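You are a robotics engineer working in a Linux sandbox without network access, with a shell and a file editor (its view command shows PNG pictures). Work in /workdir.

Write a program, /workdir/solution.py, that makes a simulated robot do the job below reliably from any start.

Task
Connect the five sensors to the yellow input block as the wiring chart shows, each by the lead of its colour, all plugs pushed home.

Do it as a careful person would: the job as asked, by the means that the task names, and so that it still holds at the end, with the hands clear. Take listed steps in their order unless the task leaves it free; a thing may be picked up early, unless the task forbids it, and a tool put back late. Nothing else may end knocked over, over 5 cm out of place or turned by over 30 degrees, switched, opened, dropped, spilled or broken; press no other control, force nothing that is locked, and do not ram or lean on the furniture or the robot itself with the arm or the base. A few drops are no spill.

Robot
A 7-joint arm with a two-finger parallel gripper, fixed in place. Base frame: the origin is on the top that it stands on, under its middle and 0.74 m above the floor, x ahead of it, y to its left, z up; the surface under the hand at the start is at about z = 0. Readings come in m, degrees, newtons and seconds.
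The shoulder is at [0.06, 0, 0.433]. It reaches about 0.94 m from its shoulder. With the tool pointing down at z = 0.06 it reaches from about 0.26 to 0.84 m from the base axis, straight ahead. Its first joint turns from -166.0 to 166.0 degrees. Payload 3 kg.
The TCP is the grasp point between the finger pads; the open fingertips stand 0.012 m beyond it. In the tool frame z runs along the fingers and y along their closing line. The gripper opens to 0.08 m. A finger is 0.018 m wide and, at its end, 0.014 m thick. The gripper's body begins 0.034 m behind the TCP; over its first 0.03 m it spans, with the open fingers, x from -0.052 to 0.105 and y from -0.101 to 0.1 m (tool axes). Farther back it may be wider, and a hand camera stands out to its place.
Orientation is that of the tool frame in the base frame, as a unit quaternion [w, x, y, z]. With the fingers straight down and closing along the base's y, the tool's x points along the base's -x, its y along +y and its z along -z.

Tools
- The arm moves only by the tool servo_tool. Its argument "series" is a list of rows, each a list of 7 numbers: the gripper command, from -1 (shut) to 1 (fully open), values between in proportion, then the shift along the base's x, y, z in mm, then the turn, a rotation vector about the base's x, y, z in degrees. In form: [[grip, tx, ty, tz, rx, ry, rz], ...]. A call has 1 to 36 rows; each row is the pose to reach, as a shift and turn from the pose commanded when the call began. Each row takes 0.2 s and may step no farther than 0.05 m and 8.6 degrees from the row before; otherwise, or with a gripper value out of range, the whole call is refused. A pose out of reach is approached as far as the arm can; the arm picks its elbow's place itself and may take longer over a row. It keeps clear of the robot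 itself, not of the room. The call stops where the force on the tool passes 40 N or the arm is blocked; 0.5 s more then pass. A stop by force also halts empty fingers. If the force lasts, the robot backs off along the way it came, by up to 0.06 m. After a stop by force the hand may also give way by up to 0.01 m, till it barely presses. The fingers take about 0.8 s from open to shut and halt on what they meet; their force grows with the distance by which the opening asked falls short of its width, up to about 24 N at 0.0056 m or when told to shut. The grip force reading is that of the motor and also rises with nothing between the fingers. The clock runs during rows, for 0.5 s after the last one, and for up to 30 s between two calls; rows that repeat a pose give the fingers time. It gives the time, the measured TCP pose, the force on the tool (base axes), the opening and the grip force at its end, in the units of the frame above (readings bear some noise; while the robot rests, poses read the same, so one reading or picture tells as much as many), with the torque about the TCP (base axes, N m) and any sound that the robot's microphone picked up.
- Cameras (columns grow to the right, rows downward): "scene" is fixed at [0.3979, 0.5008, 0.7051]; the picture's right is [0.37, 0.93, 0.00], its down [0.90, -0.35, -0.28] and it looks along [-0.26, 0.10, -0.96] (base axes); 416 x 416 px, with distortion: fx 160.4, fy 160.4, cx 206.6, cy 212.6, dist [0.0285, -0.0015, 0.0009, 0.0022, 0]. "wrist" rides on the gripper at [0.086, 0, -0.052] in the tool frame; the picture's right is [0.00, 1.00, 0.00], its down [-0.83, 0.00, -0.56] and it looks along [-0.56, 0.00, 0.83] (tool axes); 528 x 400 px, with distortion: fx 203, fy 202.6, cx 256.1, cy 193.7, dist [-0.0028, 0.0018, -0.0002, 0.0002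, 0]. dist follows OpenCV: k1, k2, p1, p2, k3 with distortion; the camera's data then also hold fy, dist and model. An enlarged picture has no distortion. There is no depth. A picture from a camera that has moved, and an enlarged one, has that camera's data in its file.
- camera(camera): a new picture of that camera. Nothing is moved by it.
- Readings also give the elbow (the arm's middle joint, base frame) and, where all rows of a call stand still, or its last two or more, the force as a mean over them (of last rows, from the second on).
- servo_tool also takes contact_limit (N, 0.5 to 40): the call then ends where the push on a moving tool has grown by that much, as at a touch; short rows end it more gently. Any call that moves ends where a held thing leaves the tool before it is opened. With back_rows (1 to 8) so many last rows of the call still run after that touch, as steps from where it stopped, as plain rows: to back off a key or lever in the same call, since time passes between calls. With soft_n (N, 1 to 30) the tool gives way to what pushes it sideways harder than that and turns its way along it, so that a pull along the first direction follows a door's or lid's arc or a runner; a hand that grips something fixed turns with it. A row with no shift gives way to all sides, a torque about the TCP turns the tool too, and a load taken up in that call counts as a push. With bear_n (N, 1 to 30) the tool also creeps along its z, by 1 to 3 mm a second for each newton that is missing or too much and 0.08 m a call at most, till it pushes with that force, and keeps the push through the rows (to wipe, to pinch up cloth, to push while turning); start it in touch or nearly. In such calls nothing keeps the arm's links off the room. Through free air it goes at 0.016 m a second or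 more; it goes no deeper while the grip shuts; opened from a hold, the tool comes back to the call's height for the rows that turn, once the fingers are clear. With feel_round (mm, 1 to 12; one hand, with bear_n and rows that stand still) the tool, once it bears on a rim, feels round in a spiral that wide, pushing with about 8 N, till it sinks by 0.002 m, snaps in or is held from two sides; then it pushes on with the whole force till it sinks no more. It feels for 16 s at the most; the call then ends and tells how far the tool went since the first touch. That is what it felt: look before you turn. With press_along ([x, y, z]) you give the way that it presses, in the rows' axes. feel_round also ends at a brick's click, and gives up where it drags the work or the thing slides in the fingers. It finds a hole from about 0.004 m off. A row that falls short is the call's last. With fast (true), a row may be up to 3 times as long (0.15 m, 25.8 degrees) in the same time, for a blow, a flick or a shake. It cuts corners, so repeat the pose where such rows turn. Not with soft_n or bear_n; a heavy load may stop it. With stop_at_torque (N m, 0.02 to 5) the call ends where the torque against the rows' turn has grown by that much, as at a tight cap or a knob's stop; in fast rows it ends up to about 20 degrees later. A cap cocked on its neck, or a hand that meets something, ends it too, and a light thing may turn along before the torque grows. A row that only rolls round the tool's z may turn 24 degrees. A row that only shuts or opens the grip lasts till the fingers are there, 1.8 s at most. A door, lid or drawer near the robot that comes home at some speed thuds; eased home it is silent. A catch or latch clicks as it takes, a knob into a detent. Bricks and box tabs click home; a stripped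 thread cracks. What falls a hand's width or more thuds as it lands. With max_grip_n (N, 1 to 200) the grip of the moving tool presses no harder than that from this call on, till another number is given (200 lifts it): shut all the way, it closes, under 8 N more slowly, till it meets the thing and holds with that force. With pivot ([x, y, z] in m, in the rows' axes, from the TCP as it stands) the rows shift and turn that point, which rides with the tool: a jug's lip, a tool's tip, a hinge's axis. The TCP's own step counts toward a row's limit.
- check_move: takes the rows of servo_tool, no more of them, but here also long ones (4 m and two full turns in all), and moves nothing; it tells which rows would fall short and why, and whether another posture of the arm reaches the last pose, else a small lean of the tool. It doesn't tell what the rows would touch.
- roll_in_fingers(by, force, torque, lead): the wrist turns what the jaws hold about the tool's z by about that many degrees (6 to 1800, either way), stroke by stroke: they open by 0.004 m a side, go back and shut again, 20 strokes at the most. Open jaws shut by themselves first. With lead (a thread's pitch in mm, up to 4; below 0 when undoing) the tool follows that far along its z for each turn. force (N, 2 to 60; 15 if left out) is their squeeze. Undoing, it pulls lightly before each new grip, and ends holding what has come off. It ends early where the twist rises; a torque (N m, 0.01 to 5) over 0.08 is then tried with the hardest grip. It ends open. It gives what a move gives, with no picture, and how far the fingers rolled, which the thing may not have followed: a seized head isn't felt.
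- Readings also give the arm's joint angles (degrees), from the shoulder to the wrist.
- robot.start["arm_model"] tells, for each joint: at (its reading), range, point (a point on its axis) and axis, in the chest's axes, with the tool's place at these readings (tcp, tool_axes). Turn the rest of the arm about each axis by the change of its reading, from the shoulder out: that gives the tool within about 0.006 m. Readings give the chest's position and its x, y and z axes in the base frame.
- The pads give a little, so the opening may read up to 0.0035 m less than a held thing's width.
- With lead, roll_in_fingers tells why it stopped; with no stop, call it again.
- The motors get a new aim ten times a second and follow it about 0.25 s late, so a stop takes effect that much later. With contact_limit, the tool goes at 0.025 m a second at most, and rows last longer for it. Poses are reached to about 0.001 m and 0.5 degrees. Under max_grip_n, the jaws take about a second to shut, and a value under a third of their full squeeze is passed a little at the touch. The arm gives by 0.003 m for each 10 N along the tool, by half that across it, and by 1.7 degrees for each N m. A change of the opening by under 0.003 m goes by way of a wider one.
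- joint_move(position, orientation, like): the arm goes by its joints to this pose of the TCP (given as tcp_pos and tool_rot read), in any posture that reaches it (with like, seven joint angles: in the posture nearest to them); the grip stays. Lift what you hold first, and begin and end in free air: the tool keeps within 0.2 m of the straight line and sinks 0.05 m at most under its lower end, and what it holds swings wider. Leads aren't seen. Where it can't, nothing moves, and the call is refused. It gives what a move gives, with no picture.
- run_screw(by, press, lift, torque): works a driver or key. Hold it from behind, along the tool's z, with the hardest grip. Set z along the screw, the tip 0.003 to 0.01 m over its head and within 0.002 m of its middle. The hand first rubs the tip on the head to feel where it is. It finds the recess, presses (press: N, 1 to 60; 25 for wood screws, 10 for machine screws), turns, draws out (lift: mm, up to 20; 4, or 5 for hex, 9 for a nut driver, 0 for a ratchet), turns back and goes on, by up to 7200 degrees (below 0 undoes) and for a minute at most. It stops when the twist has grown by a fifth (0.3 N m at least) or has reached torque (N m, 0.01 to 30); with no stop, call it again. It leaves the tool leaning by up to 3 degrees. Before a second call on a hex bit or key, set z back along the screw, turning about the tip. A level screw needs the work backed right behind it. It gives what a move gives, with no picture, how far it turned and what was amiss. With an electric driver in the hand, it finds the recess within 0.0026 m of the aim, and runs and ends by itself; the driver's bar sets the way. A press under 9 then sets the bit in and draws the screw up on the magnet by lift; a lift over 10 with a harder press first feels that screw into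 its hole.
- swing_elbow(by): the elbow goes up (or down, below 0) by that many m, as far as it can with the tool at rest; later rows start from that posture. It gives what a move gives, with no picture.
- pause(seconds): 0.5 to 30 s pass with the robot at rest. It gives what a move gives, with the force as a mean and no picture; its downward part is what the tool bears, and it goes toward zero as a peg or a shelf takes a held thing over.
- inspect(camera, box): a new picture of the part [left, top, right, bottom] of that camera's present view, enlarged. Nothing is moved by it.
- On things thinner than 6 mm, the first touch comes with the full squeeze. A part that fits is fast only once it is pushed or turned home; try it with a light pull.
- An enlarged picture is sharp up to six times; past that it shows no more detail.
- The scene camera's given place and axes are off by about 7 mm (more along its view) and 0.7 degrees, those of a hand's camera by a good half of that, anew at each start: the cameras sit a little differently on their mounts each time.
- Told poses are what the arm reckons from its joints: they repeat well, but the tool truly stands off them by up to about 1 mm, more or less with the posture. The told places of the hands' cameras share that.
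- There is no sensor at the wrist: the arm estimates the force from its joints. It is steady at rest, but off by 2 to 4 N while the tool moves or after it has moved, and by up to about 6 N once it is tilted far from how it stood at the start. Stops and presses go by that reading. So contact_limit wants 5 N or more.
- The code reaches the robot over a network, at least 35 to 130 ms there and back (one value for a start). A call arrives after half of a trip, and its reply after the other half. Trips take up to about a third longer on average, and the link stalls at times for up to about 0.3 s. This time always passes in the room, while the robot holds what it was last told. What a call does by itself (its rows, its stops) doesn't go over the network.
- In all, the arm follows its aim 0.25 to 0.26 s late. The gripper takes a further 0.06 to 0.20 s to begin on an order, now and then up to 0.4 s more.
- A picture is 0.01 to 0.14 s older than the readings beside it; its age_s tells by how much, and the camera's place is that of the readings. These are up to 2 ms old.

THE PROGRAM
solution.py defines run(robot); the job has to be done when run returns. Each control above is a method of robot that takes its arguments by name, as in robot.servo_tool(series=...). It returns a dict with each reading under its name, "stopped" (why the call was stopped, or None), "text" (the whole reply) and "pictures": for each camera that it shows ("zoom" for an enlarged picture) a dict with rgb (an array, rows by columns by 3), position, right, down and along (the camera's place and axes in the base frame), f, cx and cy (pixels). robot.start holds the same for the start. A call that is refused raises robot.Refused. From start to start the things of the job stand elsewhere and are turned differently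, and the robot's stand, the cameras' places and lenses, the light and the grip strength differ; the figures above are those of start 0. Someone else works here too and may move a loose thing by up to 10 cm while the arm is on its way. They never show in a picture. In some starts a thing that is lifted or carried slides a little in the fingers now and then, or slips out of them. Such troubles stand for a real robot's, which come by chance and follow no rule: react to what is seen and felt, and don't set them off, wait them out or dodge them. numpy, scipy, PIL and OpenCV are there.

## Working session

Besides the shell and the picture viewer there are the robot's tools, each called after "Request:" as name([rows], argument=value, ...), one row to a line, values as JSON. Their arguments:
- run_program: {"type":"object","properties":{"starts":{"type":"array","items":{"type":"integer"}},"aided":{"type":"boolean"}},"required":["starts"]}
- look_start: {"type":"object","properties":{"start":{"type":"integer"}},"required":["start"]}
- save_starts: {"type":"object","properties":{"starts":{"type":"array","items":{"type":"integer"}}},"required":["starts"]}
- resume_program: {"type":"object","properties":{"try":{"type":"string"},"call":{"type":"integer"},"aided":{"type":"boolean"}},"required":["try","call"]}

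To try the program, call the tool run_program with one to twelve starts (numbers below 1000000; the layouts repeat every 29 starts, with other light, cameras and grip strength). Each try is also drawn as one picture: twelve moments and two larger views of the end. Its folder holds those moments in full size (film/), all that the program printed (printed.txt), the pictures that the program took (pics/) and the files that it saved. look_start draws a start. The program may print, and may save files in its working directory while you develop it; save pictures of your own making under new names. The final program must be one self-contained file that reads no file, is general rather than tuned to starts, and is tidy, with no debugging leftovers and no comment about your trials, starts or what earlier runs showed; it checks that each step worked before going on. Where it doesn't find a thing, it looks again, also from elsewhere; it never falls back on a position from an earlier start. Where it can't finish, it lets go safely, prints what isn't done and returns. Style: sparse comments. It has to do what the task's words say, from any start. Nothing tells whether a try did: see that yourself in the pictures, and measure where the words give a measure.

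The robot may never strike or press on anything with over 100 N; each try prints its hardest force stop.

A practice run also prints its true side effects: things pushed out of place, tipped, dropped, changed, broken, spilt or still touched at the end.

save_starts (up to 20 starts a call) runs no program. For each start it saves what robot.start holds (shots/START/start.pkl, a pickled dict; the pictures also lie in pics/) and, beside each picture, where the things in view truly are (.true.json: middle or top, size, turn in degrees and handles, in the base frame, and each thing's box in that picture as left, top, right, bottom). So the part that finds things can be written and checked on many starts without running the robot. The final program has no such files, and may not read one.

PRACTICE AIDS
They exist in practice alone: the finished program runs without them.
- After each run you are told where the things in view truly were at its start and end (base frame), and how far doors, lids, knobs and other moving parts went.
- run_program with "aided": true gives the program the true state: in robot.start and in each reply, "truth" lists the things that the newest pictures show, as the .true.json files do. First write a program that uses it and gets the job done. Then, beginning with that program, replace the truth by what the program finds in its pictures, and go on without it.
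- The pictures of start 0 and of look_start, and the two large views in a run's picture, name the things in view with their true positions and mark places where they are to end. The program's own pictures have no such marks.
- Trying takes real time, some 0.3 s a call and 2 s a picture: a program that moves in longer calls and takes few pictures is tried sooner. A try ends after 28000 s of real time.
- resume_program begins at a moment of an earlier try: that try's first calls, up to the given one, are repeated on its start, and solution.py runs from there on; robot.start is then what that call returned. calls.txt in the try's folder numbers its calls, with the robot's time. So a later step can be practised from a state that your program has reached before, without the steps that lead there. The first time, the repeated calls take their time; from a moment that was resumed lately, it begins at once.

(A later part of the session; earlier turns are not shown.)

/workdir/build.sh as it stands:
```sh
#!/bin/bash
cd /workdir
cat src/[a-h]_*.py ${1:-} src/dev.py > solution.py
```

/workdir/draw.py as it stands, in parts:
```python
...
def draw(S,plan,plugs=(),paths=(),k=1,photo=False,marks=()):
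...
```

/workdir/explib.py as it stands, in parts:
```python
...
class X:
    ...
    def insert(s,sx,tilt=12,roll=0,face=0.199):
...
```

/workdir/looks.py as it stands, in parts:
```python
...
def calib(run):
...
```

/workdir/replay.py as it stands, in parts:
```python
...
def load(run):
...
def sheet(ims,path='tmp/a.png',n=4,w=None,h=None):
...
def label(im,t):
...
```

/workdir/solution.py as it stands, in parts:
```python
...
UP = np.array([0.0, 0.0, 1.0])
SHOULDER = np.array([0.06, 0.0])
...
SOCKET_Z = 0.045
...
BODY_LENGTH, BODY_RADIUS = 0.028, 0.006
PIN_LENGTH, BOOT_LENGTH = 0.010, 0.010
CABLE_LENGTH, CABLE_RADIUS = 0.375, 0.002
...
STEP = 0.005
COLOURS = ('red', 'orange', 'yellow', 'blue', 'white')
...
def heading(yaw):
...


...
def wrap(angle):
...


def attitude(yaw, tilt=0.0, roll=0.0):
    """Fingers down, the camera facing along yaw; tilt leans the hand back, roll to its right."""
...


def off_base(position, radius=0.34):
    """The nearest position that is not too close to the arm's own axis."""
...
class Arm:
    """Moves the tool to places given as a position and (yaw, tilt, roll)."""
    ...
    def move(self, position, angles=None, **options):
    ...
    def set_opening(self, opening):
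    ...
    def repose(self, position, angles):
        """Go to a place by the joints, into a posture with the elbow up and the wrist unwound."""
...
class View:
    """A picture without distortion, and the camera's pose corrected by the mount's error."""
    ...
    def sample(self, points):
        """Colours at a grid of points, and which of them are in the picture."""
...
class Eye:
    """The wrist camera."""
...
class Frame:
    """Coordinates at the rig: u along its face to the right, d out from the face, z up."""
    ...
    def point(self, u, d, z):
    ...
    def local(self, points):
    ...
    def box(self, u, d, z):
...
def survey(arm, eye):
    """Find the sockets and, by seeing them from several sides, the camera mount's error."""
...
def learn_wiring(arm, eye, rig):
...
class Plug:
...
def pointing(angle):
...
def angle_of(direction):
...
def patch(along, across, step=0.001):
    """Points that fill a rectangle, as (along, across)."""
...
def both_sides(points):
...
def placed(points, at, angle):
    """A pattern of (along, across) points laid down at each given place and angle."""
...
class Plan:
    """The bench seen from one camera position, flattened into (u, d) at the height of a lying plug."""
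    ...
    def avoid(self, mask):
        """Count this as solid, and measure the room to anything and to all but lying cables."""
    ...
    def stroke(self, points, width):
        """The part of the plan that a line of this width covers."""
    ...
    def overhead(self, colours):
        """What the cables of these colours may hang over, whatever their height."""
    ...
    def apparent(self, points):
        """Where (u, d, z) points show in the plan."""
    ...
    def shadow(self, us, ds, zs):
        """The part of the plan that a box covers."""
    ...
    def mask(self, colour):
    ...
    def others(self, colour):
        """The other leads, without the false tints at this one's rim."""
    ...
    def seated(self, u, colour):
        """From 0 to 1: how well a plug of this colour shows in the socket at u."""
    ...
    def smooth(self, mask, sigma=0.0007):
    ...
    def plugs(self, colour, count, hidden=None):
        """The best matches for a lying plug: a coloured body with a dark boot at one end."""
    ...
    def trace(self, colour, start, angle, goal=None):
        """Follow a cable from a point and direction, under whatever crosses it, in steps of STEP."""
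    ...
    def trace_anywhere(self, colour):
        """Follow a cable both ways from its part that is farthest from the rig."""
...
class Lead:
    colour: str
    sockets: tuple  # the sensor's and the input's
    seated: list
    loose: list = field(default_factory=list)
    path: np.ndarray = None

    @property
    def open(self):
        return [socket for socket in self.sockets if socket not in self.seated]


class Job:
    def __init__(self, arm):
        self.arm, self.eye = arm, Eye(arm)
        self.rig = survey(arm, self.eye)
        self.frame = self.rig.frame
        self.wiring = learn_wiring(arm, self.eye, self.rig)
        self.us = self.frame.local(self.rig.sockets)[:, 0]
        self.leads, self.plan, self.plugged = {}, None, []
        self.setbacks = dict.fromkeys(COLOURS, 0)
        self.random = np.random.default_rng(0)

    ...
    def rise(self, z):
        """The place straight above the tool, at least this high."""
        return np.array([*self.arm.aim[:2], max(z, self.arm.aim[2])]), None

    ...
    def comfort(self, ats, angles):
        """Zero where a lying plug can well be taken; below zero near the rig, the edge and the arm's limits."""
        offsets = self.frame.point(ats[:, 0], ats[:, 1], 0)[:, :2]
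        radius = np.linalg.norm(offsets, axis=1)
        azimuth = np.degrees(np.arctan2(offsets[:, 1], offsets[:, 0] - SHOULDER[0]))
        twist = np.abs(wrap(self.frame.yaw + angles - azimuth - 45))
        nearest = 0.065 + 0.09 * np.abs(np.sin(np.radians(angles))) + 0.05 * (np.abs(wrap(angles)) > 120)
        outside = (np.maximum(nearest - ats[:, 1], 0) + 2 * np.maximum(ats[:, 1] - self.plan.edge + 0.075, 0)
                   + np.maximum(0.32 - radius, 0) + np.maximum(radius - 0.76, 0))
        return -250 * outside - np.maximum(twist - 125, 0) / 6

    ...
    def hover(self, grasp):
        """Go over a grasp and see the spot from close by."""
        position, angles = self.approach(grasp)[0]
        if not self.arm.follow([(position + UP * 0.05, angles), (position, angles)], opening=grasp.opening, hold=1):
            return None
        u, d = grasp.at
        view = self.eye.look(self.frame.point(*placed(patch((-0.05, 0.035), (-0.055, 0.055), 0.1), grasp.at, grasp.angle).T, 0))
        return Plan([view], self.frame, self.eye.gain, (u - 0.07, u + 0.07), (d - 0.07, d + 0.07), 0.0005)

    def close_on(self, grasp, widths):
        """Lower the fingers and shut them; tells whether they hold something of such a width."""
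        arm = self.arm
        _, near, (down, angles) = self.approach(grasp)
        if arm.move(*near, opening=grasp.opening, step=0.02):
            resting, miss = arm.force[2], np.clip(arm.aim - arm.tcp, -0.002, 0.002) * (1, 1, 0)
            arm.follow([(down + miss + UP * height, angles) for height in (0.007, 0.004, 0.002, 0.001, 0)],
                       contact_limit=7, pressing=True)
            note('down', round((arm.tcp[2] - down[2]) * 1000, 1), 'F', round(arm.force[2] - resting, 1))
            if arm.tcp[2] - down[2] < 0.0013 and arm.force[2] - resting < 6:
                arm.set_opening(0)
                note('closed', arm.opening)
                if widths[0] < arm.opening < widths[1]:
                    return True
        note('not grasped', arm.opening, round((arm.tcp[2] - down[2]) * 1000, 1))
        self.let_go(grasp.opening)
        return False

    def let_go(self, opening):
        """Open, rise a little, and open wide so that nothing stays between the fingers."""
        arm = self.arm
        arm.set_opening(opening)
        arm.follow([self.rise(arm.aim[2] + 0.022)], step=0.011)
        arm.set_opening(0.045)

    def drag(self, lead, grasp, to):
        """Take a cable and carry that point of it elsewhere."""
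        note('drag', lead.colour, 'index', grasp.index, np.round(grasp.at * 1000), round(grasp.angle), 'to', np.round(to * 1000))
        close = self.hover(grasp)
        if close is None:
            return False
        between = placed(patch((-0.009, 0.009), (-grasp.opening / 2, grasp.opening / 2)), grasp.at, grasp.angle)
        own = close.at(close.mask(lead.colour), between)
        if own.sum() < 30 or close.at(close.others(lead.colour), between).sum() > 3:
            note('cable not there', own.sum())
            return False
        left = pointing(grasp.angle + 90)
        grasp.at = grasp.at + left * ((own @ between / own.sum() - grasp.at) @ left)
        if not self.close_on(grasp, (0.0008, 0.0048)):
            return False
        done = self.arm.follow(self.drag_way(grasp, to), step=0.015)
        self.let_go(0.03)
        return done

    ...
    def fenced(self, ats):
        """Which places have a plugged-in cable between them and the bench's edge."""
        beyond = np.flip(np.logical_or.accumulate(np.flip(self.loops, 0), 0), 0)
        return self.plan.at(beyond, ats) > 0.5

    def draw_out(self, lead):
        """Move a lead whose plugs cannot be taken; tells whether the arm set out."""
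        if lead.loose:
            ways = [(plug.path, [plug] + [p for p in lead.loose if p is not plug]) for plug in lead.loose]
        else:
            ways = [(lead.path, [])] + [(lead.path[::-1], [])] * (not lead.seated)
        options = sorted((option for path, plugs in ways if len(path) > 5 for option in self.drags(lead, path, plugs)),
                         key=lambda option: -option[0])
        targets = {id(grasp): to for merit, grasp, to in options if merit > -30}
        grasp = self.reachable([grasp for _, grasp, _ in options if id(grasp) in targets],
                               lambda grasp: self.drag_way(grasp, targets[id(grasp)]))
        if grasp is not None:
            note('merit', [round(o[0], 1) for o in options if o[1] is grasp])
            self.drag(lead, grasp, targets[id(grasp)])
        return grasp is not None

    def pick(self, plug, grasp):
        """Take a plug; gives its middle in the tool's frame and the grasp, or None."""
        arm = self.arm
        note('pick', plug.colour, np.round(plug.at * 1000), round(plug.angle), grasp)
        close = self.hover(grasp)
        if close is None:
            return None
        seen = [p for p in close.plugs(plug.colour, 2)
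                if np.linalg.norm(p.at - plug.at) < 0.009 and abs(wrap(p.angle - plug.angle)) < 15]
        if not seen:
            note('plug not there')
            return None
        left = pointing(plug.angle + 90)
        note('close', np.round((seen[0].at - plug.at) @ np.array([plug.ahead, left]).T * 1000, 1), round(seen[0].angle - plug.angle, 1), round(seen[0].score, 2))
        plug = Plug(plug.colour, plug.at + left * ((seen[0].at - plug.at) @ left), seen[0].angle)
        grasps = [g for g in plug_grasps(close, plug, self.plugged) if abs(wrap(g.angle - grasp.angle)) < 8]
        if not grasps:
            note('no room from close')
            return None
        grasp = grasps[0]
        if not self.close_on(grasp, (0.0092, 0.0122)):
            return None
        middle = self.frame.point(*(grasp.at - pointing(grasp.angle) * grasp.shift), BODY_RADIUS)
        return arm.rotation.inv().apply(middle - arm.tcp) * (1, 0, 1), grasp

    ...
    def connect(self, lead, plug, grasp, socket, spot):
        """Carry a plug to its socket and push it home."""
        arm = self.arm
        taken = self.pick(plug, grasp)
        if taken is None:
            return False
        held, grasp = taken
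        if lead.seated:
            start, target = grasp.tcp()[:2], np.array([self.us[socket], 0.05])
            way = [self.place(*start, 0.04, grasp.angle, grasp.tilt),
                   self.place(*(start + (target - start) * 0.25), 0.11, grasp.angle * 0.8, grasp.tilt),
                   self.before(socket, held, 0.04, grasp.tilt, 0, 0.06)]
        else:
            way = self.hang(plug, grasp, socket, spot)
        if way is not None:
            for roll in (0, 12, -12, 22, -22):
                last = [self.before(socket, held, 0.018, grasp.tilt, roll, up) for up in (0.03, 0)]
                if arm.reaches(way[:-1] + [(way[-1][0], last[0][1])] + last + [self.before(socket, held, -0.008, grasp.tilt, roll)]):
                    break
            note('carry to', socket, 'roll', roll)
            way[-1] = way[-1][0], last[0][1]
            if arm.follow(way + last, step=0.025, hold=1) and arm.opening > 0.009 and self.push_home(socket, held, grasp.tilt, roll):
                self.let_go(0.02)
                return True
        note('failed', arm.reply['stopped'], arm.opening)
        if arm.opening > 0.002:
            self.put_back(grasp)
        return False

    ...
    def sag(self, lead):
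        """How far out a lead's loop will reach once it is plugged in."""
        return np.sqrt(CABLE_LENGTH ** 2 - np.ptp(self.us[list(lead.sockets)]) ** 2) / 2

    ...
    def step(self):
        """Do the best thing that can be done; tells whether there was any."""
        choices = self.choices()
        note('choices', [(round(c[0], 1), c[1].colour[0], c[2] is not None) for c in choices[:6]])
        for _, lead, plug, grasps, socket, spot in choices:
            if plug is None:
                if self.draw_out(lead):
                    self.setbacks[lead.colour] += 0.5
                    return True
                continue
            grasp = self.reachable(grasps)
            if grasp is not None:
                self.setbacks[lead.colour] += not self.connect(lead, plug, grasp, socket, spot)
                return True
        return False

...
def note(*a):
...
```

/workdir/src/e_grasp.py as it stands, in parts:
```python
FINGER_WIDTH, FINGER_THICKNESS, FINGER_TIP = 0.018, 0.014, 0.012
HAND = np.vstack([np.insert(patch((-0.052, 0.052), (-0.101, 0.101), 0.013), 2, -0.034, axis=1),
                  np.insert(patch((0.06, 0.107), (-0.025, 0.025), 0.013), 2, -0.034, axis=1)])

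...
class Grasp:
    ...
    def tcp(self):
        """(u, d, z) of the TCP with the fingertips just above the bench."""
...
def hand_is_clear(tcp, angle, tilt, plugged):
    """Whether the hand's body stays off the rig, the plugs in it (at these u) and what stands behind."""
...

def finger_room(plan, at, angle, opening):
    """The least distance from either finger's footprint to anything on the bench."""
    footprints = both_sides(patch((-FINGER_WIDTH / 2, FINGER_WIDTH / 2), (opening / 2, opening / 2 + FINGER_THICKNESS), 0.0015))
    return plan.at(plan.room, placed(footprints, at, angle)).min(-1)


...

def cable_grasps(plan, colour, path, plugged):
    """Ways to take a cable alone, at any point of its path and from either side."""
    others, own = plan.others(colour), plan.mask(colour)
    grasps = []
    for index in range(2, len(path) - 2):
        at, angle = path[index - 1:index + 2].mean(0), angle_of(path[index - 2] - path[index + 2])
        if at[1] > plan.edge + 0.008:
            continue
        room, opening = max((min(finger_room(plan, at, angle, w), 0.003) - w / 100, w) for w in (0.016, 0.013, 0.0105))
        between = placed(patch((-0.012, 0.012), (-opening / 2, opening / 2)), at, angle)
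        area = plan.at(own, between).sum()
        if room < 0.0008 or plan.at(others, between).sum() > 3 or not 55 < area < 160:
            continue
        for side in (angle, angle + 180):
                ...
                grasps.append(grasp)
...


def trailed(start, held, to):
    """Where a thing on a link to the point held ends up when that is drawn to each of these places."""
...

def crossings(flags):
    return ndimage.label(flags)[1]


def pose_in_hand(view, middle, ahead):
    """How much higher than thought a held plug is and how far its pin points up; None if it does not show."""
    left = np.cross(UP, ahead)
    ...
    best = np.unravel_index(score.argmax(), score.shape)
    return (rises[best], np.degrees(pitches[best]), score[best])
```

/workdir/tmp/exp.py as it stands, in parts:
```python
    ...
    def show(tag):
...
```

```bash
cd /workdir && python3 - <<'EOF'
s=open('src/e_grasp.py').read()
a=s.index('def finger_room'); b=s.index('def cable_grasps')
s=s[:a]+'''def finger_room(plan, at, angle, opening, high=False):
    """The least distance from either finger's footprint to what is in its way."""
    footprints = both_sides(patch((-FINGER_WIDTH / 2, FINGER_WIDTH / 2), (opening / 2, opening / 2 + FINGER_THICKNESS), 0.0015))
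    return plan.at(plan.high_room if high else plan.room, placed(footprints, at, angle)).min(-1)


def is_covered(plan, plug):
    """Whether a cable lies across the plug, where it would be caught between the fingers."""
    top = placed(np.vstack([patch((-0.012, 0.012), (-0.003, 0.003)), patch((-0.022, -0.013), (-0.001, 0.001))]), plug.at, plug.angle)
    beside = placed(both_sides(patch((-0.022, 0.016), (0.0095, 0.0105))), plug.at, plug.angle)
    own = plan.at(plan.smooth(plan.mask(plug.colour)), beside).reshape(2, -1) > 0.5
    return (plan.at(plan.others(plug.colour), top) > 0.5).sum() > 5 or own.sum(1).min() > 2


def plug_grasps(plan, plug, plugged):
    """Ways to take a plug by its body, best first; where cables are near, the fingertips stay above them."""
    if is_covered(plan, plug):
        return []
    bed = placed(patch((-0.034, 0.024), (-0.011, 0.011)), plug.at, plug.angle)
    bare = (plan.at(plan.others(plug.colour), bed) > 0.5).sum() < 8
    grasps = []
    for shift, turn, high in itertools.product((-0.003, 0.001, -0.007), (0, 10, -10, 20, -20), (False, True) if bare else (True,)):
        angle, middle = plug.angle + turn, plug.at + plug.ahead * shift
        options = []
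        for opening in (0.028, 0.024, 0.021, 0.018):
            ats = middle + np.array([0, 0.001, -0.001, 0.002, -0.002])[:, None] * pointing(angle + 90)
            rooms = np.minimum(finger_room(plan, ats, np.full(5, angle), opening, high), 0.004) - np.arange(5) * 5e-5
            options.append((rooms.max() - opening / 200, opening, ats[rooms.argmax()], rooms.max()))
        _, opening, at, room = max(options, key=lambda option: option[:2])
        if room < 0.0009:
            continue
        for tilt, gap in ((0, OVER_CABLES),) if high else ((0, 0.002), (15, 0.001)):
            merit = room * 1000 - abs(shift + 0.003) * 200 - abs(turn) / 10 - tilt / 15 - 2.5 * high
            grasp = Grasp(at, angle, opening, merit, tilt, shift, gap=gap)
            if hand_is_clear(grasp.tcp(), angle, tilt, plugged):
                grasps.append(grasp)
                break
    return sorted(grasps, key=lambda grasp: -grasp.merit)


'''+s[b:]
s=s.replace('''FINGER_WIDTH, FINGER_THICKNESS, FINGER_TIP = 0.018, 0.014, 0.012
''','''FINGER_WIDTH, FINGER_THICKNESS, FINGER_TIP = 0.018, 0.014, 0.012
OVER_CABLES = 2 * CABLE_RADIUS + 0.0003
''')
s=s.replace('''def crossings(flags):
    return ndimage.label(flags)[1]
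''','''def handedness(path):
    """1 where a cable curls toward the right of its plug, -1 toward the left, 0 where it is nearly straight."""
    turn = wrap(np.diff(angle_of(np.diff(path, axis=0)))).sum() if len(path) > 2 else 0.0
    return int(np.sign(turn)) if abs(turn) > 45 else 0
''')
s=s.replace('''    """How much higher than thought a held plug is and how far its pin points up; None if it does not show."""''','''    """How much higher than thought a held plug is, how far its pin points up, and how well that fits."""''')
s=s.replace('''    return (rises[best], np.degrees(pitches[best]), score[best])
''','''    return rises[best], np.degrees(pitches[best]), score[best]


def stand_off(view, frame, socket):
    """How far the body of the plug in this socket is from the face, by where its dark boot begins."""
    toward = (view.position - socket) @ frame.axes.T * (1, 0, 1)
    toward /= np.linalg.norm(toward)
    across = np.cross(toward, (0, 1, 0)) * np.linspace(-0.001, 0.001, 5)[:, None]
    gaps = np.arange(-0.005, 0.010, 0.0001)
    points = (BODY_LENGTH + gaps[:, None, None]) * np.array([0, 1, 0]) + 0.004 * toward + across
    light = np.log(view.sample(socket + points @ frame.axes)[0].mean(1).max(-1) + 0.05)
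    return gaps[ndimage.gaussian_filter1d(light, 4, order=1).argmin()]
''')
open('src/e_grasp.py','w').write(s.rstrip('\n')+'\n\n\n')
EOF
cat > src/f_job.py <<'EOF'
HANGING_Z = 0.47  # of the TCP, for a lead held by one plug to hang clear of the bench
HANGING_BACK = 0.035
PLUG_WIDTHS, CABLE_WIDTHS = (0.0092, 0.0122), (0.0008, 0.0048)  # as the gripper reads them
VIEWPOINTS = ((0.0, 0.18), (0.07, 0.22), (-0.05, 0.15))


@dataclass
class Lead:
    colour: str
    sockets: tuple  # the sensor's and the input's
    seated: list
    loose: list = field(default_factory=list)
    path: np.ndarray = None

    @property
    def open(self):
        return [socket for socket in self.sockets if socket not in self.seated]


@dataclass
class Hold:
    middle: np.ndarray  # of the held plug's body, in the tool's frame
    level: float  # the tool's tilt at which the plug lies level

    @property
    def tilt(self):
        return float(np.clip(self.level, -5, 20))


@dataclass
class Shift:
    """A move of a lead by its cable."""
    merit: float
    grasp: Grasp
    to: np.ndarray
    lift: float = 0.0  # high enough to carry the plug; zero to trail it over the bench
    ahead: np.ndarray = None  # toward that plug


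class Scene:
    """The leads as one look from above shows them, and what can be done with them."""

    def __init__(self, plan, wiring, us):
        self.plan, self.us = plan, us
        self.leads = [Lead(colour, sockets, [k for k in sockets if plan.seated(us[k], colour) > 0.25])
                      for colour, sockets in wiring.items()]
        self.unfinished = [lead for lead in self.leads if lead.open]
        self.plugged = [us[k] for lead in self.leads for k in lead.seated]
        for lead in self.unfinished:
            self.find(lead)
        loops = plan.overhead([lead.colour for lead in self.leads if not lead.open])
        self.enclosed = np.flip(np.logical_or.accumulate(np.flip(loops, 0), 0), 0)
        plan.avoid(loops)

    def find(self, lead):
        plan = self.plan
        hidden = np.zeros(plan.labels.shape, bool)
        for k in lead.seated:
            hidden |= plan.shadow(self.us[k] + np.array([-0.012, 0.012]), (0, 0.036), (0.038, 0.052))
        lead.loose = plan.plugs(lead.colour, len(lead.open), hidden)
        ends = [plug.tail for plug in lead.loose] + [plan.apparent((self.us[k], 0.038, SOCKET_Z)) for k in lead.seated]
        for number, plug in enumerate(lead.loose):
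            plug.path = plan.trace(lead.colour, plug.tail, plug.angle + 180, ends[1 - number] if len(ends) > 1 else None)
        if lead.loose:
            lead.path = lead.loose[0].path
        else:
            lead.path = plan.trace(lead.colour, ends[0], 180)[::-1] if ends else plan.trace_anywhere(lead.colour)

    def fenced(self, ats):
        """Which places have a plugged-in cable between them and the bench's edge."""
        return self.plan.at(self.enclosed, ats) > 0.5

    def rooms_without(self, colour, path, plugs):
        """Distances to solid things and to anything, once this cable and these plugs are gone."""
        plan = self.plan
        gone = plan.stroke(path, 0.011)
        for plug in plugs:
            gone |= plan.stroke([plug.at + plug.ahead * 0.02, plug.tail], 0.021)
        gone &= ~plan.others(colour)
        return plan.distances(plan.solid & ~gone), plan.distances(plan.taken & ~gone)

    def comfort(self, ats, angles):
        """Zero where a lying plug can well be taken; below zero near the rig, the edge and the arm's limits."""
        frame = self.plan.frame
        offsets = frame.point(ats[:, 0], ats[:, 1], 0)[:, :2]
        radius = np.linalg.norm(offsets, axis=1)
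        azimuth = np.degrees(np.arctan2(offsets[:, 1], offsets[:, 0] - SHOULDER[0]))
        twist = np.abs(wrap(frame.yaw + angles - azimuth - 45))
        nearest = 0.065 + 0.09 * np.abs(np.sin(np.radians(angles))) + 0.05 * (np.abs(wrap(angles)) > 120)
        outside = (np.maximum(nearest - ats[:, 1], 0) + 2 * np.maximum(ats[:, 1] - self.plan.edge + 0.08, 0)
                   + np.maximum(0.32 - radius, 0) + np.maximum(radius - 0.75, 0))
        return -250 * outside - np.maximum(twist - 125, 0) / 6 - 8 * self.fenced(ats)

    def prospect(self, rooms, ats, angles):
        """How good it is for a plug to come to lie in each of these poses."""
        zone = placed(patch((-0.022, 0.026), (-0.026, 0.026), 0.004), ats, angles)
        merit = self.comfort(ats, angles)
        for room, weight in zip(rooms, (0.65, 0.35)):
            free = self.plan.at(room, zone)
            merit += weight * (np.minimum(free.min(-1), 0.016) * 500 + np.minimum(free, 0.01).mean(-1) * 600)
        return merit

    def sag(self, lead):
        """How far out a lead's loop will reach once it is plugged in."""
        return np.sqrt(max(CABLE_LENGTH ** 2 - np.ptp(self.us[list(lead.sockets)]) ** 2, 0)) / 2

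    def landing(self, lead, side):
        """For a lead that curls to this side: (merit, the socket to begin with, where to set the other plug down)."""
        solid, taken = self.rooms_without(lead.colour, lead.path, lead.loose)
        offsets = patch((0.17, 0.28), (0.15, 0.225), 0.005)
        reach = np.hypot(offsets[:, 0], offsets[:, 1] - BODY_LENGTH - BOOT_LENGTH)
        options = []
        for socket, way in itertools.product(lead.sockets, (side,) if side else (1, -1)):
            ats = offsets * (way, 1) + (self.us[socket], 0)
            merit = np.minimum(self.plan.at(solid, ats), 0.07) * 100 + np.minimum(self.plan.at(taken, ats), 0.04) * 50
            merit += self.comfort(ats, np.full(len(ats), -90.0 * way)) - np.abs(reach - 0.275) * 35 - np.abs(ats[:, 1] - 0.19) * 12
            if (socket == lead.sockets[0]) != (way > 0):
                merit -= (self.sag(lead) / 0.1) ** 3  # the loop ends up twisted
            options.append((merit.max(), socket, ats[merit.argmax()] + (way * (BODY_LENGTH / 2 + PIN_LENGTH), 0)))
        return max(options, key=lambda option: option[0])

    def shifts(self, lead, path, plugs):
        """Ways to bring the plug at the start of a path into the open by its cable."""
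        plan = self.plan
        near, whole = self.rooms_without(lead.colour, path[:27], plugs[:1]), self.rooms_without(lead.colour, path, plugs)
        over = plan.at(plan.others(lead.colour), path) > 0.5
        ends = [(plug.at, plug.angle) for plug in plugs]
        for end in (path[:4], path[:-5:-1])[len(ends):2 - len(lead.seated)]:
            angle = angle_of(end[0] - end[-1])
            ends.append((end[0] + pointing(angle) * 0.024, angle))
        pinned = self.fenced(np.array([at for at, _ in ends])).any() or (bool(plugs) and is_covered(plan, plugs[0]))
        joined = len(ends) == 2 and np.linalg.norm(ends[0][0] - ends[1][0]) < 0.032
        found = []
        for grasp in cable_grasps(plan, lead.colour, path, self.plugged):
            length = grasp.index * STEP
            if length > 0.2 or grasp.index % 2:
                continue
            ahead = pointing(angle_of(path[grasp.index - 2] - path[grasp.index + 2]))
            for carried in (False, True)[:1 + (length < 0.155 and not pinned and not over[:grasp.index].any())]:
                distances, sides = np.array(list(itertools.product(
                    np.arange(0.03, 0.2, 0.015), np.arange(-180, 180, 20) if carried else np.arange(-60, 61, 15)))).T
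                tos = grasp.at + distances[:, None] * pointing(angle_of(grasp.at - ends[0][0]) + sides)
                if carried:
                    ats = tos + ahead * (length + 0.02)
                    merit = self.prospect(near, ats, np.full(len(ats), angle_of(ahead))) - distances * 15 - length * 25
                    if len(ends) == 2:
                        merit -= 6 * (np.sin(np.radians(sides)) * handedness(path) > 0.1) + 60 * np.maximum(distances - 0.09, 0)
                else:
                    both = len(ends) == 2 and length > 0.09
                    merits, risk = [], 0
                    for at, angle in ends if both else ends[:1]:
                        ats = trailed(at, grasp.at, tos)
                        angles = angle + wrap(angle_of(ats - tos) - angle_of(at - grasp.at))
                        merits.append(self.prospect(whole if both else near, ats, angles))
                        risk += 500 * np.maximum(ats[:, 1] - plan.edge + 0.06, 0)
                    merit = 0.75 * np.max(merits, 0) + 0.25 * np.min(merits, 0) - risk
                    merit -= distances * (15 + 30 * np.abs(np.sin(np.radians(sides)))) + 9 * (joined and not pinned)
                    merit -= abs(length - CABLE_LENGTH / 2) * 30 if both else length * 30 + 2 + 2 * (len(ends) == 2)
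                for anchor in [(self.us[socket], 0.05) for socket in lead.seated]:
                    slack = max(CABLE_LENGTH - length - 0.05, np.linalg.norm(grasp.at - anchor))
                    merit -= 100 * (np.linalg.norm(tos - anchor, axis=1) > slack)
                merit += grasp.merit - 40 * (tos[:, 1] < 0.1)
                found.append(Shift(merit.max(), grasp, tos[merit.argmax()], (length + 0.04) * carried, ahead))
        return found

    def all_shifts(self, lead):
        if lead.loose:
            ways = [(plug.path, [plug] + [p for p in lead.loose if p is not plug]) for plug in lead.loose]
        else:
            ways = [(lead.path, [])] + [(lead.path[::-1], [])] * (not lead.seated)
        return [shift for path, plugs in ways if len(path) > 5 for shift in self.shifts(lead, path, plugs) if shift.merit > -30]

    def choices(self, setbacks):
        """What can be done, best first: (merit, lead, plug, its grasps, socket, spot), with no plug for a shift."""
        plan, found = self.plan, []
        for lead in self.unfinished:
            if lead.path is None:
                continue
            covers = ndimage.label(plan.at(plan.others(lead.colour), lead.path) > 0.5)[1]
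            rank = 25 * len(lead.seated) - 2 * setbacks[lead.colour] - 110 * self.sag(lead) - 1.5 * covers
            found.append((rank + 2, lead, None, None, None, None))
            for plug in lead.loose:
                grasps = plug_grasps(plan, plug, self.plugged)
                if not grasps or (not lead.seated and self.fenced(np.vstack([plug.at, plug.path[:40]])).any()):
                    continue
                merit, socket, spot = (9, lead.open[0], None) if lead.seated else self.landing(lead, handedness(plug.path))
                merit += rank + 0.3 * grasps[0].merit + 15 * max(0.15 - plug.at[1], 0)
                found.append((max(merit, rank + 2.1), lead, plug, grasps, socket, spot))
        return sorted(found, key=lambda choice: -choice[0])


class Job:
    def __init__(self, arm):
        self.arm, self.eye = arm, Eye(arm)
        self.rig = survey(arm, self.eye)
        self.frame = self.rig.frame
        self.wiring = learn_wiring(arm, self.eye, self.rig)
        self.us = self.frame.local(self.rig.sockets)[:, 0]
        self.scene = None
        self.setbacks = dict.fromkeys(COLOURS, 0.0)
        self.random = np.random.default_rng(0)

    def place(self, u, d, z, angle=0.0, tilt=0.0):
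        return self.frame.point(u, d, z), (self.frame.yaw + angle, tilt, 0.0)

    def rise(self, z):
        """The place straight above the tool, at least this high."""
        return np.array([*self.arm.aim[:2], max(z, self.arm.aim[2])]), None

    def withdraw(self):
        """Rise clear of everything, into a posture from which the arm can go anywhere."""
        u, d, z = self.frame.local(self.arm.aim)
        if z < 0.2:
            self.arm.follow([self.rise(0.11), (off_base(self.frame.point(u, max(d, 0.14), 0.15)), None)])
        self.arm.unwind()

    def look(self, viewpoint):
        frame = self.frame
        self.withdraw()
        self.arm.travel(self.eye.tool_place(frame.point(*viewpoint, 0.385), (frame.yaw, -20, 0)), opening=0.03, hold=1)
        views = [self.eye.look(frame.box(us, ds, (0,)))
                 for us in ((-0.40, 0.02), (-0.02, 0.40)) for ds in ((-0.09, 0.19), (0.15, 0.42))]
        self.scene = Scene(Plan(views, frame, self.eye.gain, (-0.44, 0.46), (-0.12, 0.44)), self.wiring, self.us)
        note('look', [(l.colour[0], l.seated, [(*np.round(p.at * 1000).astype(int).tolist(), round(p.angle)) for p in l.loose]) for l in self.scene.unfinished])

    def approach(self, grasp):
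        u, d, z = grasp.tcp()
        return [self.place(u, d, 0.075, grasp.angle), self.place(u, d, z + 0.012, grasp.angle, grasp.tilt),
                self.place(u, d, z, grasp.angle, grasp.tilt)]

    def reachable(self, options, grasp_of=lambda option: option, then=lambda option: []):
        """The first of these options whose grasp the arm can reach, and go on from."""
        failed = []
        for option in options:
            grasp = grasp_of(option)
            if len(failed) == 10:
                break
            if any(np.linalg.norm(grasp.at - f.at) < 0.02 and abs(wrap(grasp.angle - f.angle)) < 10 for f in failed):
                continue
            if self.arm.reaches(self.approach(grasp) + then(option)):
                return option
            failed.append(grasp)
        return None

    def hover(self, grasp):
        """Go over a grasp and see the spot from close by."""
        position, angles = self.approach(grasp)[0]
        if not self.arm.follow([(position + UP * 0.05, angles), (position, angles)], opening=grasp.opening, hold=1):
            return None
        u, d = grasp.at
        view = self.eye.look(self.frame.point(*placed(patch((-0.05, 0.035), (-0.055, 0.055), 0.1), grasp.at, grasp.angle).T, 0))
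        return Plan([view], self.frame, self.eye.gain, (u - 0.07, u + 0.07), (d - 0.07, d + 0.07), 0.0005)

    def holds(self, widths):
        return widths[0] < self.arm.opening < widths[1]

    def close_on(self, grasp, widths):
        """Lower the fingers and shut them; tells whether they hold something of such a width."""
        arm = self.arm
        _, near, (down, angles) = self.approach(grasp)
        if arm.move(*near, opening=grasp.opening, step=0.02):
            resting, miss = arm.force[2], np.clip(arm.aim - arm.tcp, -0.002, 0.002) * (1, 1, 0)
            arm.follow([(down + miss + UP * height, angles) for height in (0.007, 0.004, 0.002, 0.001, 0)],
                       contact_limit=7, pressing=True)
            note('down', round((arm.tcp[2] - down[2]) * 1000, 1), 'F', round(arm.force[2] - resting, 1))
            if arm.tcp[2] - down[2] < 0.0013 and arm.force[2] - resting < 6:
                arm.set_opening(0)
                note('closed', arm.opening)
                if self.holds(widths):
                    return True
        note('not grasped', arm.opening, round((arm.tcp[2] - down[2]) * 1000, 1))
        self.let_go(grasp.opening)
        return False

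    def let_go(self, opening):
        """Open, rise a little, and open wide so that nothing stays between the fingers."""
        arm = self.arm
        arm.set_opening(opening)
        arm.follow([self.rise(arm.aim[2] + 0.022)], step=0.011)
        arm.set_opening(0.045)

    def way_of(self, shift):
        grasp = shift.grasp
        z = grasp.tcp()[2] + 0.013
        ats = [grasp.at + shift.ahead * shift.lift * 0.4, shift.to + shift.ahead * shift.lift * 0.4, shift.to]
        return [self.place(*at, z + lift, grasp.angle) for at, lift in zip(ats, (shift.lift, shift.lift, 0))]

    def move_lead(self, lead, shift):
        """Take a cable and carry that point of it elsewhere."""
        grasp = shift.grasp
        note('drag', lead.colour, 'index', grasp.index, np.round(grasp.at * 1000), round(grasp.angle), 'to', np.round(shift.to * 1000), 'lift', round(shift.lift, 3), 'merit', round(shift.merit, 1))
        close = self.hover(grasp)
        if close is None:
            return
        between = placed(patch((-0.009, 0.009), (-grasp.opening / 2, grasp.opening / 2)), grasp.at, grasp.angle)
        own = close.at(close.mask(lead.colour), between)
        if own.sum() < 30 or close.at(close.others(lead.colour), between).sum() > 3:
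            note('cable not there', own.sum())
            return
        left = pointing(grasp.angle + 90)
        grasp.at = grasp.at + left * ((own @ between / own.sum() - grasp.at) @ left)
        if self.close_on(grasp, CABLE_WIDTHS):
            if not self.arm.follow([self.rise(self.arm.aim[2] + 0.013)] + self.way_of(shift), step=0.015):
                note('drag short', self.arm.reply['stopped'])
                self.arm.move(self.arm.aim * (1, 1, 0) + UP * 0.035, step=0.015, contact_limit=7, pressing=True)
            self.let_go(0.03)

    def draw_out(self, lead):
        """Move a lead whose plugs cannot be taken; tells whether the arm set out."""
        doubt = 0.6 * self.setbacks[lead.colour]
        shifts = sorted(self.scene.all_shifts(lead), key=lambda shift: self.random.normal(-shift.merit, doubt))
        shift = self.reachable(shifts, lambda shift: shift.grasp, self.way_of)
        if shift is not None:
            self.move_lead(lead, shift)
        return shift is not None

    def pick(self, plug, grasp):
        """Take a plug and lift it a little; gives how it is held and the grasp, or None."""
        arm = self.arm
        note('pick', plug.colour, np.round(plug.at * 1000), round(plug.angle), 'turn', round(grasp.angle - plug.angle), 'gap', grasp.gap, 'tilt', grasp.tilt)
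        close = self.hover(grasp)
        if close is None:
            return None
        seen = [p for p in close.plugs(plug.colour, 2)
                if np.linalg.norm(p.at - plug.at) < 0.009 and abs(wrap(p.angle - plug.angle)) < 15]
        if not seen:
            note('plug not there')
            return None
        left = pointing(plug.angle + 90)
        note('close', np.round((seen[0].at - plug.at) @ np.array([plug.ahead, left]).T * 1000, 1), round(seen[0].angle - plug.angle, 1), round(seen[0].score, 2))
        plug = Plug(plug.colour, plug.at + left * ((seen[0].at - plug.at) @ left), seen[0].angle)
        grasps = [g for g in plug_grasps(close, plug, self.scene.plugged) if abs(wrap(g.angle - grasp.angle)) < 8]
        if not grasps:
            note('no room from close')
            return None
        grasp = grasps[0]
        if not self.close_on(grasp, PLUG_WIDTHS):
            return None
        middle = self.frame.point(*(grasp.at - pointing(grasp.angle) * grasp.shift), BODY_RADIUS)
        hold = Hold(arm.rotation.inv().apply(middle - arm.tcp) * (1, 0, 1), grasp.tilt)
        arm.shift(UP * 0.025, step=0.013, hold=1)
        seen = self.seen_hold(hold)
        return (seen if grasp.gap == OVER_CABLES else hold), grasp

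    def seen_hold(self, hold):
        """The hold corrected by a look at the plug between the fingers."""
        arm = self.arm
        middle = arm.tcp + arm.rotation.apply(hold.middle)
        view = self.eye.look(middle + self.frame.box((-0.012, 0.012), (-0.012, 0.012), (-0.03, 0.02)) - self.frame.origin)
        rise, pitch, score = pose_in_hand(view, middle, heading(arm.angles[0]))
        note('inhand', round(rise * 1000, 1), round(pitch, 1), round(score, 2))
        if score < 1.8 or (abs(rise) < 0.0015 and abs(pitch) < 5):
            return hold
        return Hold(hold.middle + arm.rotation.inv().apply(UP * rise), arm.angles[1] - pitch)

    def before(self, socket, hold, gap, roll, up=0.0):
        """The place at which the held plug's body is this far from home, with its pin on the socket's axis."""
        angles = (self.frame.yaw, hold.tilt, roll)
        droop = np.sin(np.radians(hold.level - hold.tilt)) * (BODY_LENGTH / 2 + PIN_LENGTH) * np.clip(gap / PIN_LENGTH, 0, 1)
        middle = self.rig.sockets[socket] + self.frame.axes[1] * (BODY_LENGTH / 2 + gap) + UP * (up + droop)
        return middle - attitude(*angles).apply(hold.middle), angles

    def lay_out(self, plug, grasp, socket, spot):
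        """Lift a lead off the bench by this plug, set its other plug down and lay the cable toward the socket."""
        arm = self.arm

        def over(at, z, angle=0.0):
            position, angles = self.place(*(at + pointing(angle) * HANGING_BACK), z, angle, grasp.tilt)
            return off_base(position), angles

        end = np.array([plug.path[-1, 0], np.clip(plug.path[-1, 1], 0.14, self.scene.plan.edge - 0.07)])
        corner = np.array([0.85 * self.us[socket] + 0.15 * spot[0], spot[1]])
        note('hang', np.round(end * 1000), 'spot', np.round(spot * 1000), 'socket', socket, 'side', handedness(plug.path))
        u, d, _ = self.frame.local(arm.aim)
        if not arm.follow([self.rise(0.07), (off_base(self.frame.point(u, max(d, 0.1), 0.14)), None)], step=0.025):
            return False
        arm.unwind()
        return (arm.travel(over(end, HANGING_Z - 0.11, grasp.angle / 2), step=0.025)
                and arm.travel(over(end, HANGING_Z, grasp.angle / 2), step=0.012)
                and arm.travel(over(spot, HANGING_Z), step=0.016, hold=4)
                and self.holds(PLUG_WIDTHS)
                and arm.move(*over(spot, HANGING_Z - 0.075), step=0.015)
                and arm.travel(over(corner, 0.17), step=0.02))

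    def bring(self, socket, hold, gap):
        """Go down in front of a socket, rolling the hand where the arm needs it; gives that roll, or None."""
        arm = self.arm
        for _ in range(2):
            for roll in (0, 12, -12, 22, -22):
                way = [self.before(socket, hold, gap + back, roll, up) for back, up in ((0.022, 0.06), (0, 0.03), (0, 0))]
                if arm.reaches(way + [self.before(socket, hold, -0.008, roll)]):
                    note('carry to', socket, 'roll', roll)
                    return roll if arm.follow(way, step=0.025, hold=1) else None
            note('no roll reaches')
            position, angles = self.before(socket, hold, 0.09, 0, 0.1)
            if not (arm.travel((off_base(position), angles), step=0.025) and arm.repose(arm.aim, arm.angles)):
                break
        return None

    def press(self, force, rows, **options):
        inward = [float(c) for c in heading(self.frame.yaw)]
        self.arm.move(self.arm.aim, hold=rows, bear_n=force, press_along=inward, pressing=True, **options)

    def push_home(self, socket, hold, roll):
        """Push the held plug in; tells whether it is in the socket, and whether it snapped home."""
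        arm = self.arm
        ready, entry, home = (self.before(socket, hold, gap, roll) for gap in (0.018, PIN_LENGTH, 0))
        miss = np.clip(ready[0] - arm.tcp, -0.003, 0.003)

        def to_go():
            return (arm.tcp - home[0]) @ self.frame.axes[1] if self.holds(PLUG_WIDTHS) else np.inf

        def snapped():
            return any('snap' in sound for sound in arm.sounds)

        def state(name):
            note(name, arm.sounds, np.round((arm.tcp - home[0]) @ self.frame.axes.T * 1000, 1), arm.force, arm.opening)

        arm.sounds.clear()
        arm.follow([(position + miss, angles) for position, angles in (entry, home)], step=0.005, contact_limit=14, pressing=True)
        state('pushed')
        if 0.006 < to_go() < np.inf:
            self.press(22, 3, feel_round=5)
            state('felt')
        if to_go() < 0.007 or snapped():
            self.press(24, 5)
            state('bore')
            self.press(3, 3)
        if snapped() or to_go() < 0.002:
            return True, snapped()
        arm.move(*ready, step=0.006)
        return False, False

    def press_again(self, socket):
        """Take hold of a plug that stands in its socket and push it on."""
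        note('press again', socket)
        hold = Hold(np.array([-0.003, 0, 0.008]), 0)
        self.arm.set_opening(0.02)
        if self.bring(socket, hold, 0.003) is not None:
            self.arm.set_opening(0)
            if self.holds(PLUG_WIDTHS):
                self.press(24, 5)
                note('bore again', self.arm.sounds)
                self.press(3, 3)
        self.let_go(0.02)

    def connect(self, lead, plug, grasp, socket, spot):
        """Carry a plug to its socket and push it home."""
        arm = self.arm
        taken = self.pick(plug, grasp)
        if taken is None:
            return False
        hold, grasp = taken
        if lead.seated:
            start = grasp.tcp()[:2]
            midway = start + (np.array([self.us[socket], 0.05]) - start) * 0.25
            carried = arm.travel(self.place(*midway, 0.11, grasp.angle * 0.8, grasp.tilt), step=0.025)
        else:
            carried = self.lay_out(plug, grasp, socket, spot)
        roll = self.bring(socket, hold, 0.018) if carried and self.holds(PLUG_WIDTHS) else None
        for attempt in range(3):
            if roll is None or not self.holds(PLUG_WIDTHS):
                break
            if attempt:
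                hold = self.seen_hold(hold)
                arm.move(*self.before(socket, hold, 0.018, roll, 0.004 * (attempt - 1)), hold=1)
            inside, snapped = self.push_home(socket, hold, roll)
            if inside:
                self.let_go(0.02)
                if not snapped:
                    self.press_again(socket)
                return True
        note('failed', arm.reply['stopped'], arm.opening)
        if arm.opening > 0.002:
            self.put_back(grasp)
        return False

    def put_back(self, grasp):
        u, d, z = grasp.tcp()
        self.arm.follow([self.rise(0.10), self.place(u, d, 0.10, grasp.angle, grasp.tilt),
                         self.place(u, d, z + 0.012, grasp.angle, grasp.tilt)], step=0.025)
        self.let_go(0.03)

    def step(self):
        """Do the best thing that can be done; tells whether there was any."""
        choices = self.scene.choices(self.setbacks)
        note('choices', [(round(c[0], 1), c[1].colour[0], c[2] is not None) for c in choices[:6]])
        for _, lead, plug, grasps, socket, spot in choices:
            if plug is None:
                if self.draw_out(lead):
                    self.setbacks[lead.colour] += 0.5
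                    return True
                continue
            grasp = self.reachable(grasps)
            if grasp is not None:
                self.setbacks[lead.colour] += not self.connect(lead, plug, grasp, socket, spot)
                return True
        return False

    def standing_out(self):
        """The sockets whose plugs are not quite home, as seen from close above each row."""
        frame, gaps = self.frame, []
        for row in (self.rig.sockets[:5], self.rig.sockets[5:]):
            middle = frame.local(row[2])[0]
            self.arm.travel(self.eye.tool_place(frame.point(middle, 0.12, 0.2), (frame.yaw, 0, 0)), hold=1)
            view = self.eye.look(frame.box((middle - 0.105, middle + 0.105), (0.01, 0.045), (SOCKET_Z,)))
            found = np.array([stand_off(view, frame, socket) for socket in row])
            note('gaps', np.round(found * 1000, 1))
            gaps += list(found - np.clip(np.median(found), -0.001, 0.001))
        return [socket for socket, gap in enumerate(gaps) if gap > 0.0012]

    def work(self):
        idle = 0
        for _ in range(45):
            self.look(VIEWPOINTS[idle])
            if not self.scene.unfinished:
                for socket in self.standing_out():
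                    self.press_again(socket)
                self.withdraw()
                return
            if sum(self.setbacks.values()) > 10:
                return
            idle = 0 if self.step() else idle + 1
            if idle == len(VIEWPOINTS):
                return


def run(robot):
    arm = Arm(robot)
    job = Job(arm)
    job.work()
    print('open', [(l.colour, l.open) for l in job.scene.unfinished], 'setbacks', list(job.setbacks.values()))
EOF
./build.sh
cat > tmp/dry2.py <<'EOF'
import sys,time; sys.path.insert(0,'.')
import solution as S, numpy as np, pickle
from looks import *
S.note=lambda *a:print('   ',*a)
class FakeArm:
    reply={'joint angles':[0]*7}; aim=np.array([0.4,0,0.3])
    def follow(s,*a,**k): return True
    travel=follow
    def unwind(s): pass
    def reaches(s,p): return True
class FakeEye:
    def __init__(s,views,gain): s.views=list(views); s.gain=gain
    def tool_place(s,*a): return None
    def look(s,*a): s.views.append(s.views.pop(0)); return s.views[-1]
def job_of(views,frame,gain,us):
    j=S.Job.__new__(S.Job); j.arm=FakeArm(); j.eye=FakeEye(views,gain); j.frame=frame; j.us=us
    j.wiring={'red':(0,6),'orange':(4,8),'yellow':(1,7),'blue':(2,9),'white':(3,5)}
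    j.setbacks=dict.fromkeys(S.COLOURS,0); j.random=np.random.default_rng(0)
    j.connect=lambda lead,plug,grasp,socket,spot:print('    CONNECT',lead.colour,np.round(plug.at*1000),'gap',grasp.gap,'side',S.handedness(plug.path),socket,None if spot is None else np.round(spot*1000))
    j.move_lead=lambda lead,sh:print('    DRAG',lead.colour,sh.grasp.index,np.round(sh.grasp.at*1000),np.round(sh.to*1000),round(sh.lift,3),round(sh.merit,1))
    return j
def job_at(run,i):
    L=load(run); c=calib(run)
    return job_of([view(run,L,k,c) for k in range(i-3,i+1)],S.Frame(c['origin'],c['yaw']),c['gain'],c['us'])
if __name__=='__main__':
  if len(sys.argv)>1:
    for i in sys.argv[2:]:
        t=time.time(); j=job_at(sys.argv[1],int(i)); j.look((0,0.18)); j.step(); print('    t',round(time.time()-t,1))
  else:
    D=pickle.load(open('tmp/tops.pkl','rb'))
    for run,o in D.items():
        print(run); t=time.time()
        j=job_of([S.View(p,np.array(p['position']),o['error']) for p in o['pics']],S.Frame(o['origin'],o['yaw']),o['gain'],np.r_[-0.22+0.045*np.arange(5),0.04+0.035*np.arange(5)])
        S.note=lambda *a:None
        j.look((0,0.18)); j.step(); print('   ',round(time.time()-t,1))
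EOF
python3 tmp/dry2.py 017_start2 26 49 142 245 363 432 | sed 's/np.float64//g' | cut -c1-230; python3 tmp/dry2.py 017_start16 47 105 179 | sed 's/np.float64//g' | cut -c1-230
```

```text
    look [('r', [], [(57, 86, 4), (98, 83, 4)]), ('o', [], [(-64, 134, 21), (-104, 149, 18)]), ('y', [], [(-205, 139, 18), (-165, 127, 18)]), ('b', [], [(146, 108, 6), (188, 103, 7)]), ('w', [], [(-6, 138, 12), (34, 136, -11)])]
    choices [((-5.0), 'b', True), ((-6.0), 'r', True), ((-6.1), 'y', True), ((-8.5), 'b', True), ((-9.0), 'r', True), ((-9.6), 'y', True)]
    CONNECT blue [146. 108.] gap 0.002 side 1 2 [174. 155.]
    t 3.4
    look [('r', [], [(56, 86, 4), (98, 83, 5)]), ('o', [], [(-64, 134, 22), (-106, 151, 19)]), ('y', [], [(-204, 139, 18), (-164, 126, 18)]), ('b', [2], [(98, 247, -118)]), ('w', [], [(34, 136, -11), (-6, 137, 11)])]
    choices [((15.4), 'b', False), ((-6.9), 'y', True), ((-9.6), 'r', True), ((-9.9), 'y', True), ((-11.4), 'y', False), ((-11.9), 'r', True)]
    DRAG blue 28 [-57. 217.] [-18. 195.] 0.18 8.5
    t 3.2
    look [('r', [], [(56, 87, 4)]), ('y', [], [(-193, 111, -12), (-211, 121, -21)]), ('w', [], [(-17, 139, 8), (9, 140, -21)])]
    choices [((-11.4), 'y', False), ((-15.2), 'r', False), ((-17.4), 'w', False)]
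    DRAG yellow 12 [-206.  194.] [-183.  232.] 0.1 14.6
    t 2.8
    look [('r', [], [(57, 86, 4), (98, 83, -2)]), ('y', [1], [(87, 174, -85)]), ('w', [], [(-17, 138, 8), (9, 141, -22)])]
    choices [((13.6), 'y', False), ((-15.2), 'r', False), ((-20.4), 'w', False)]
    DRAG yellow 22 [-46. 188.] [-195.  204.] 0.15 8.7
    t 2.4
    look [('y', [1], [(-83, 118, -76)]), ('w', [], [(-14, 229, 7), (2, 223, -7)])]
    choices [((12.1), 'y', False), ((-17.4), 'w', False)]
    DRAG yellow 26 [-231.  159.] [-265.  209.] 0.17 12.3
    t 2.1
    look [('y', [1], [(-83, 117, -77)]), ('w', [], [(-50, 224, 12), (-63, 232, 9)])]
    choices [((12.1), 'y', False), ((-17.4), 'w', False)]
    DRAG yellow 26 [-231.  159.] [-265.  209.] 0.17 12.3
    t 2.1
    look [('r', [], [(97, 73, -12), (64, 65, -6)]), ('o', [], [(-101, 66, -18)]), ('y', [], [(-108, 190, -11), (-152, 180, -12)]), ('b', [2], [(14, 187, -114)]), ('w', [], [(10, 90, 10), (-22, 92, 14)])]
    choices [((22.8), 'b', True), ((15.4), 'b', False), ((-6.1), 'r', True), ((-11.4), 'y', False), ((-11.8), 'r', True), ((-12.2), 'r', False)]
    CONNECT blue [ 14. 187.] gap 0.0043 side 1 9 None
    t 2.9
    look [('r', [], [(97, 73, -12)]), ('o', [], [(-141, 52, -18), (-101, 67, -18)]), ('y', [1], [(9, 200, -106)]), ('w', [], [(-22, 93, 14), (10, 91, 11)])]
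    choices [((16.4), 'y', True), ((9.1), 'y', False), ((-13.5), 'w', True), ((-13.7), 'r', False), ((-18.9), 'o', False), ((-20.4), 'w', False)]
    CONNECT yellow [  9. 200.] gap 0.0043 side 1 7 None
    t 2.2
    look [('r', [0], [(50, 239, -113)]), ('o', [], [(-145, 53, -44), (-103, 70, -40)]), ('w', [], [(10, 93, 20), (-24, 94, 19)])]
    choices [((21.5), 'r', True), ((14.3), 'r', False), ((-17.4), 'o', False), ((-20.4), 'w', False)]
    CONNECT red [ 50. 239.] gap 0.0043 side -1 6 None
    t 2.0
```

```bash
cd /workdir && cat > tmp/scn.py <<'EOF'
import sys; sys.path.insert(0,'.'); sys.path.insert(0,'tmp')
from dry2 import *
S.note=lambda *a:None
ims=[]
for a in sys.argv[1:]:
    run,i=a.split(':')
    j=job_at(run,int(i)); j.look((0,0.18)); sc=j.scene; p=sc.plan
    im=draw(S,p,[q for l in sc.unfinished for q in l.loose],[q.path for l in sc.unfinished for q in l.loose],photo=True)
    edge=p.solid&~cv2.erode(p.solid.astype(np.uint8),np.ones((3,3))).astype(bool)
    im[edge]=(0,255,255)
    ims.append(label(im[110:480,150:790],a[4:]))
sheet(ims,n=2)
EOF
python3 tmp/scn.py 017_start2:49 017_start2:245 017_start16:47 017_start16:179
```

```text
(no output)
```

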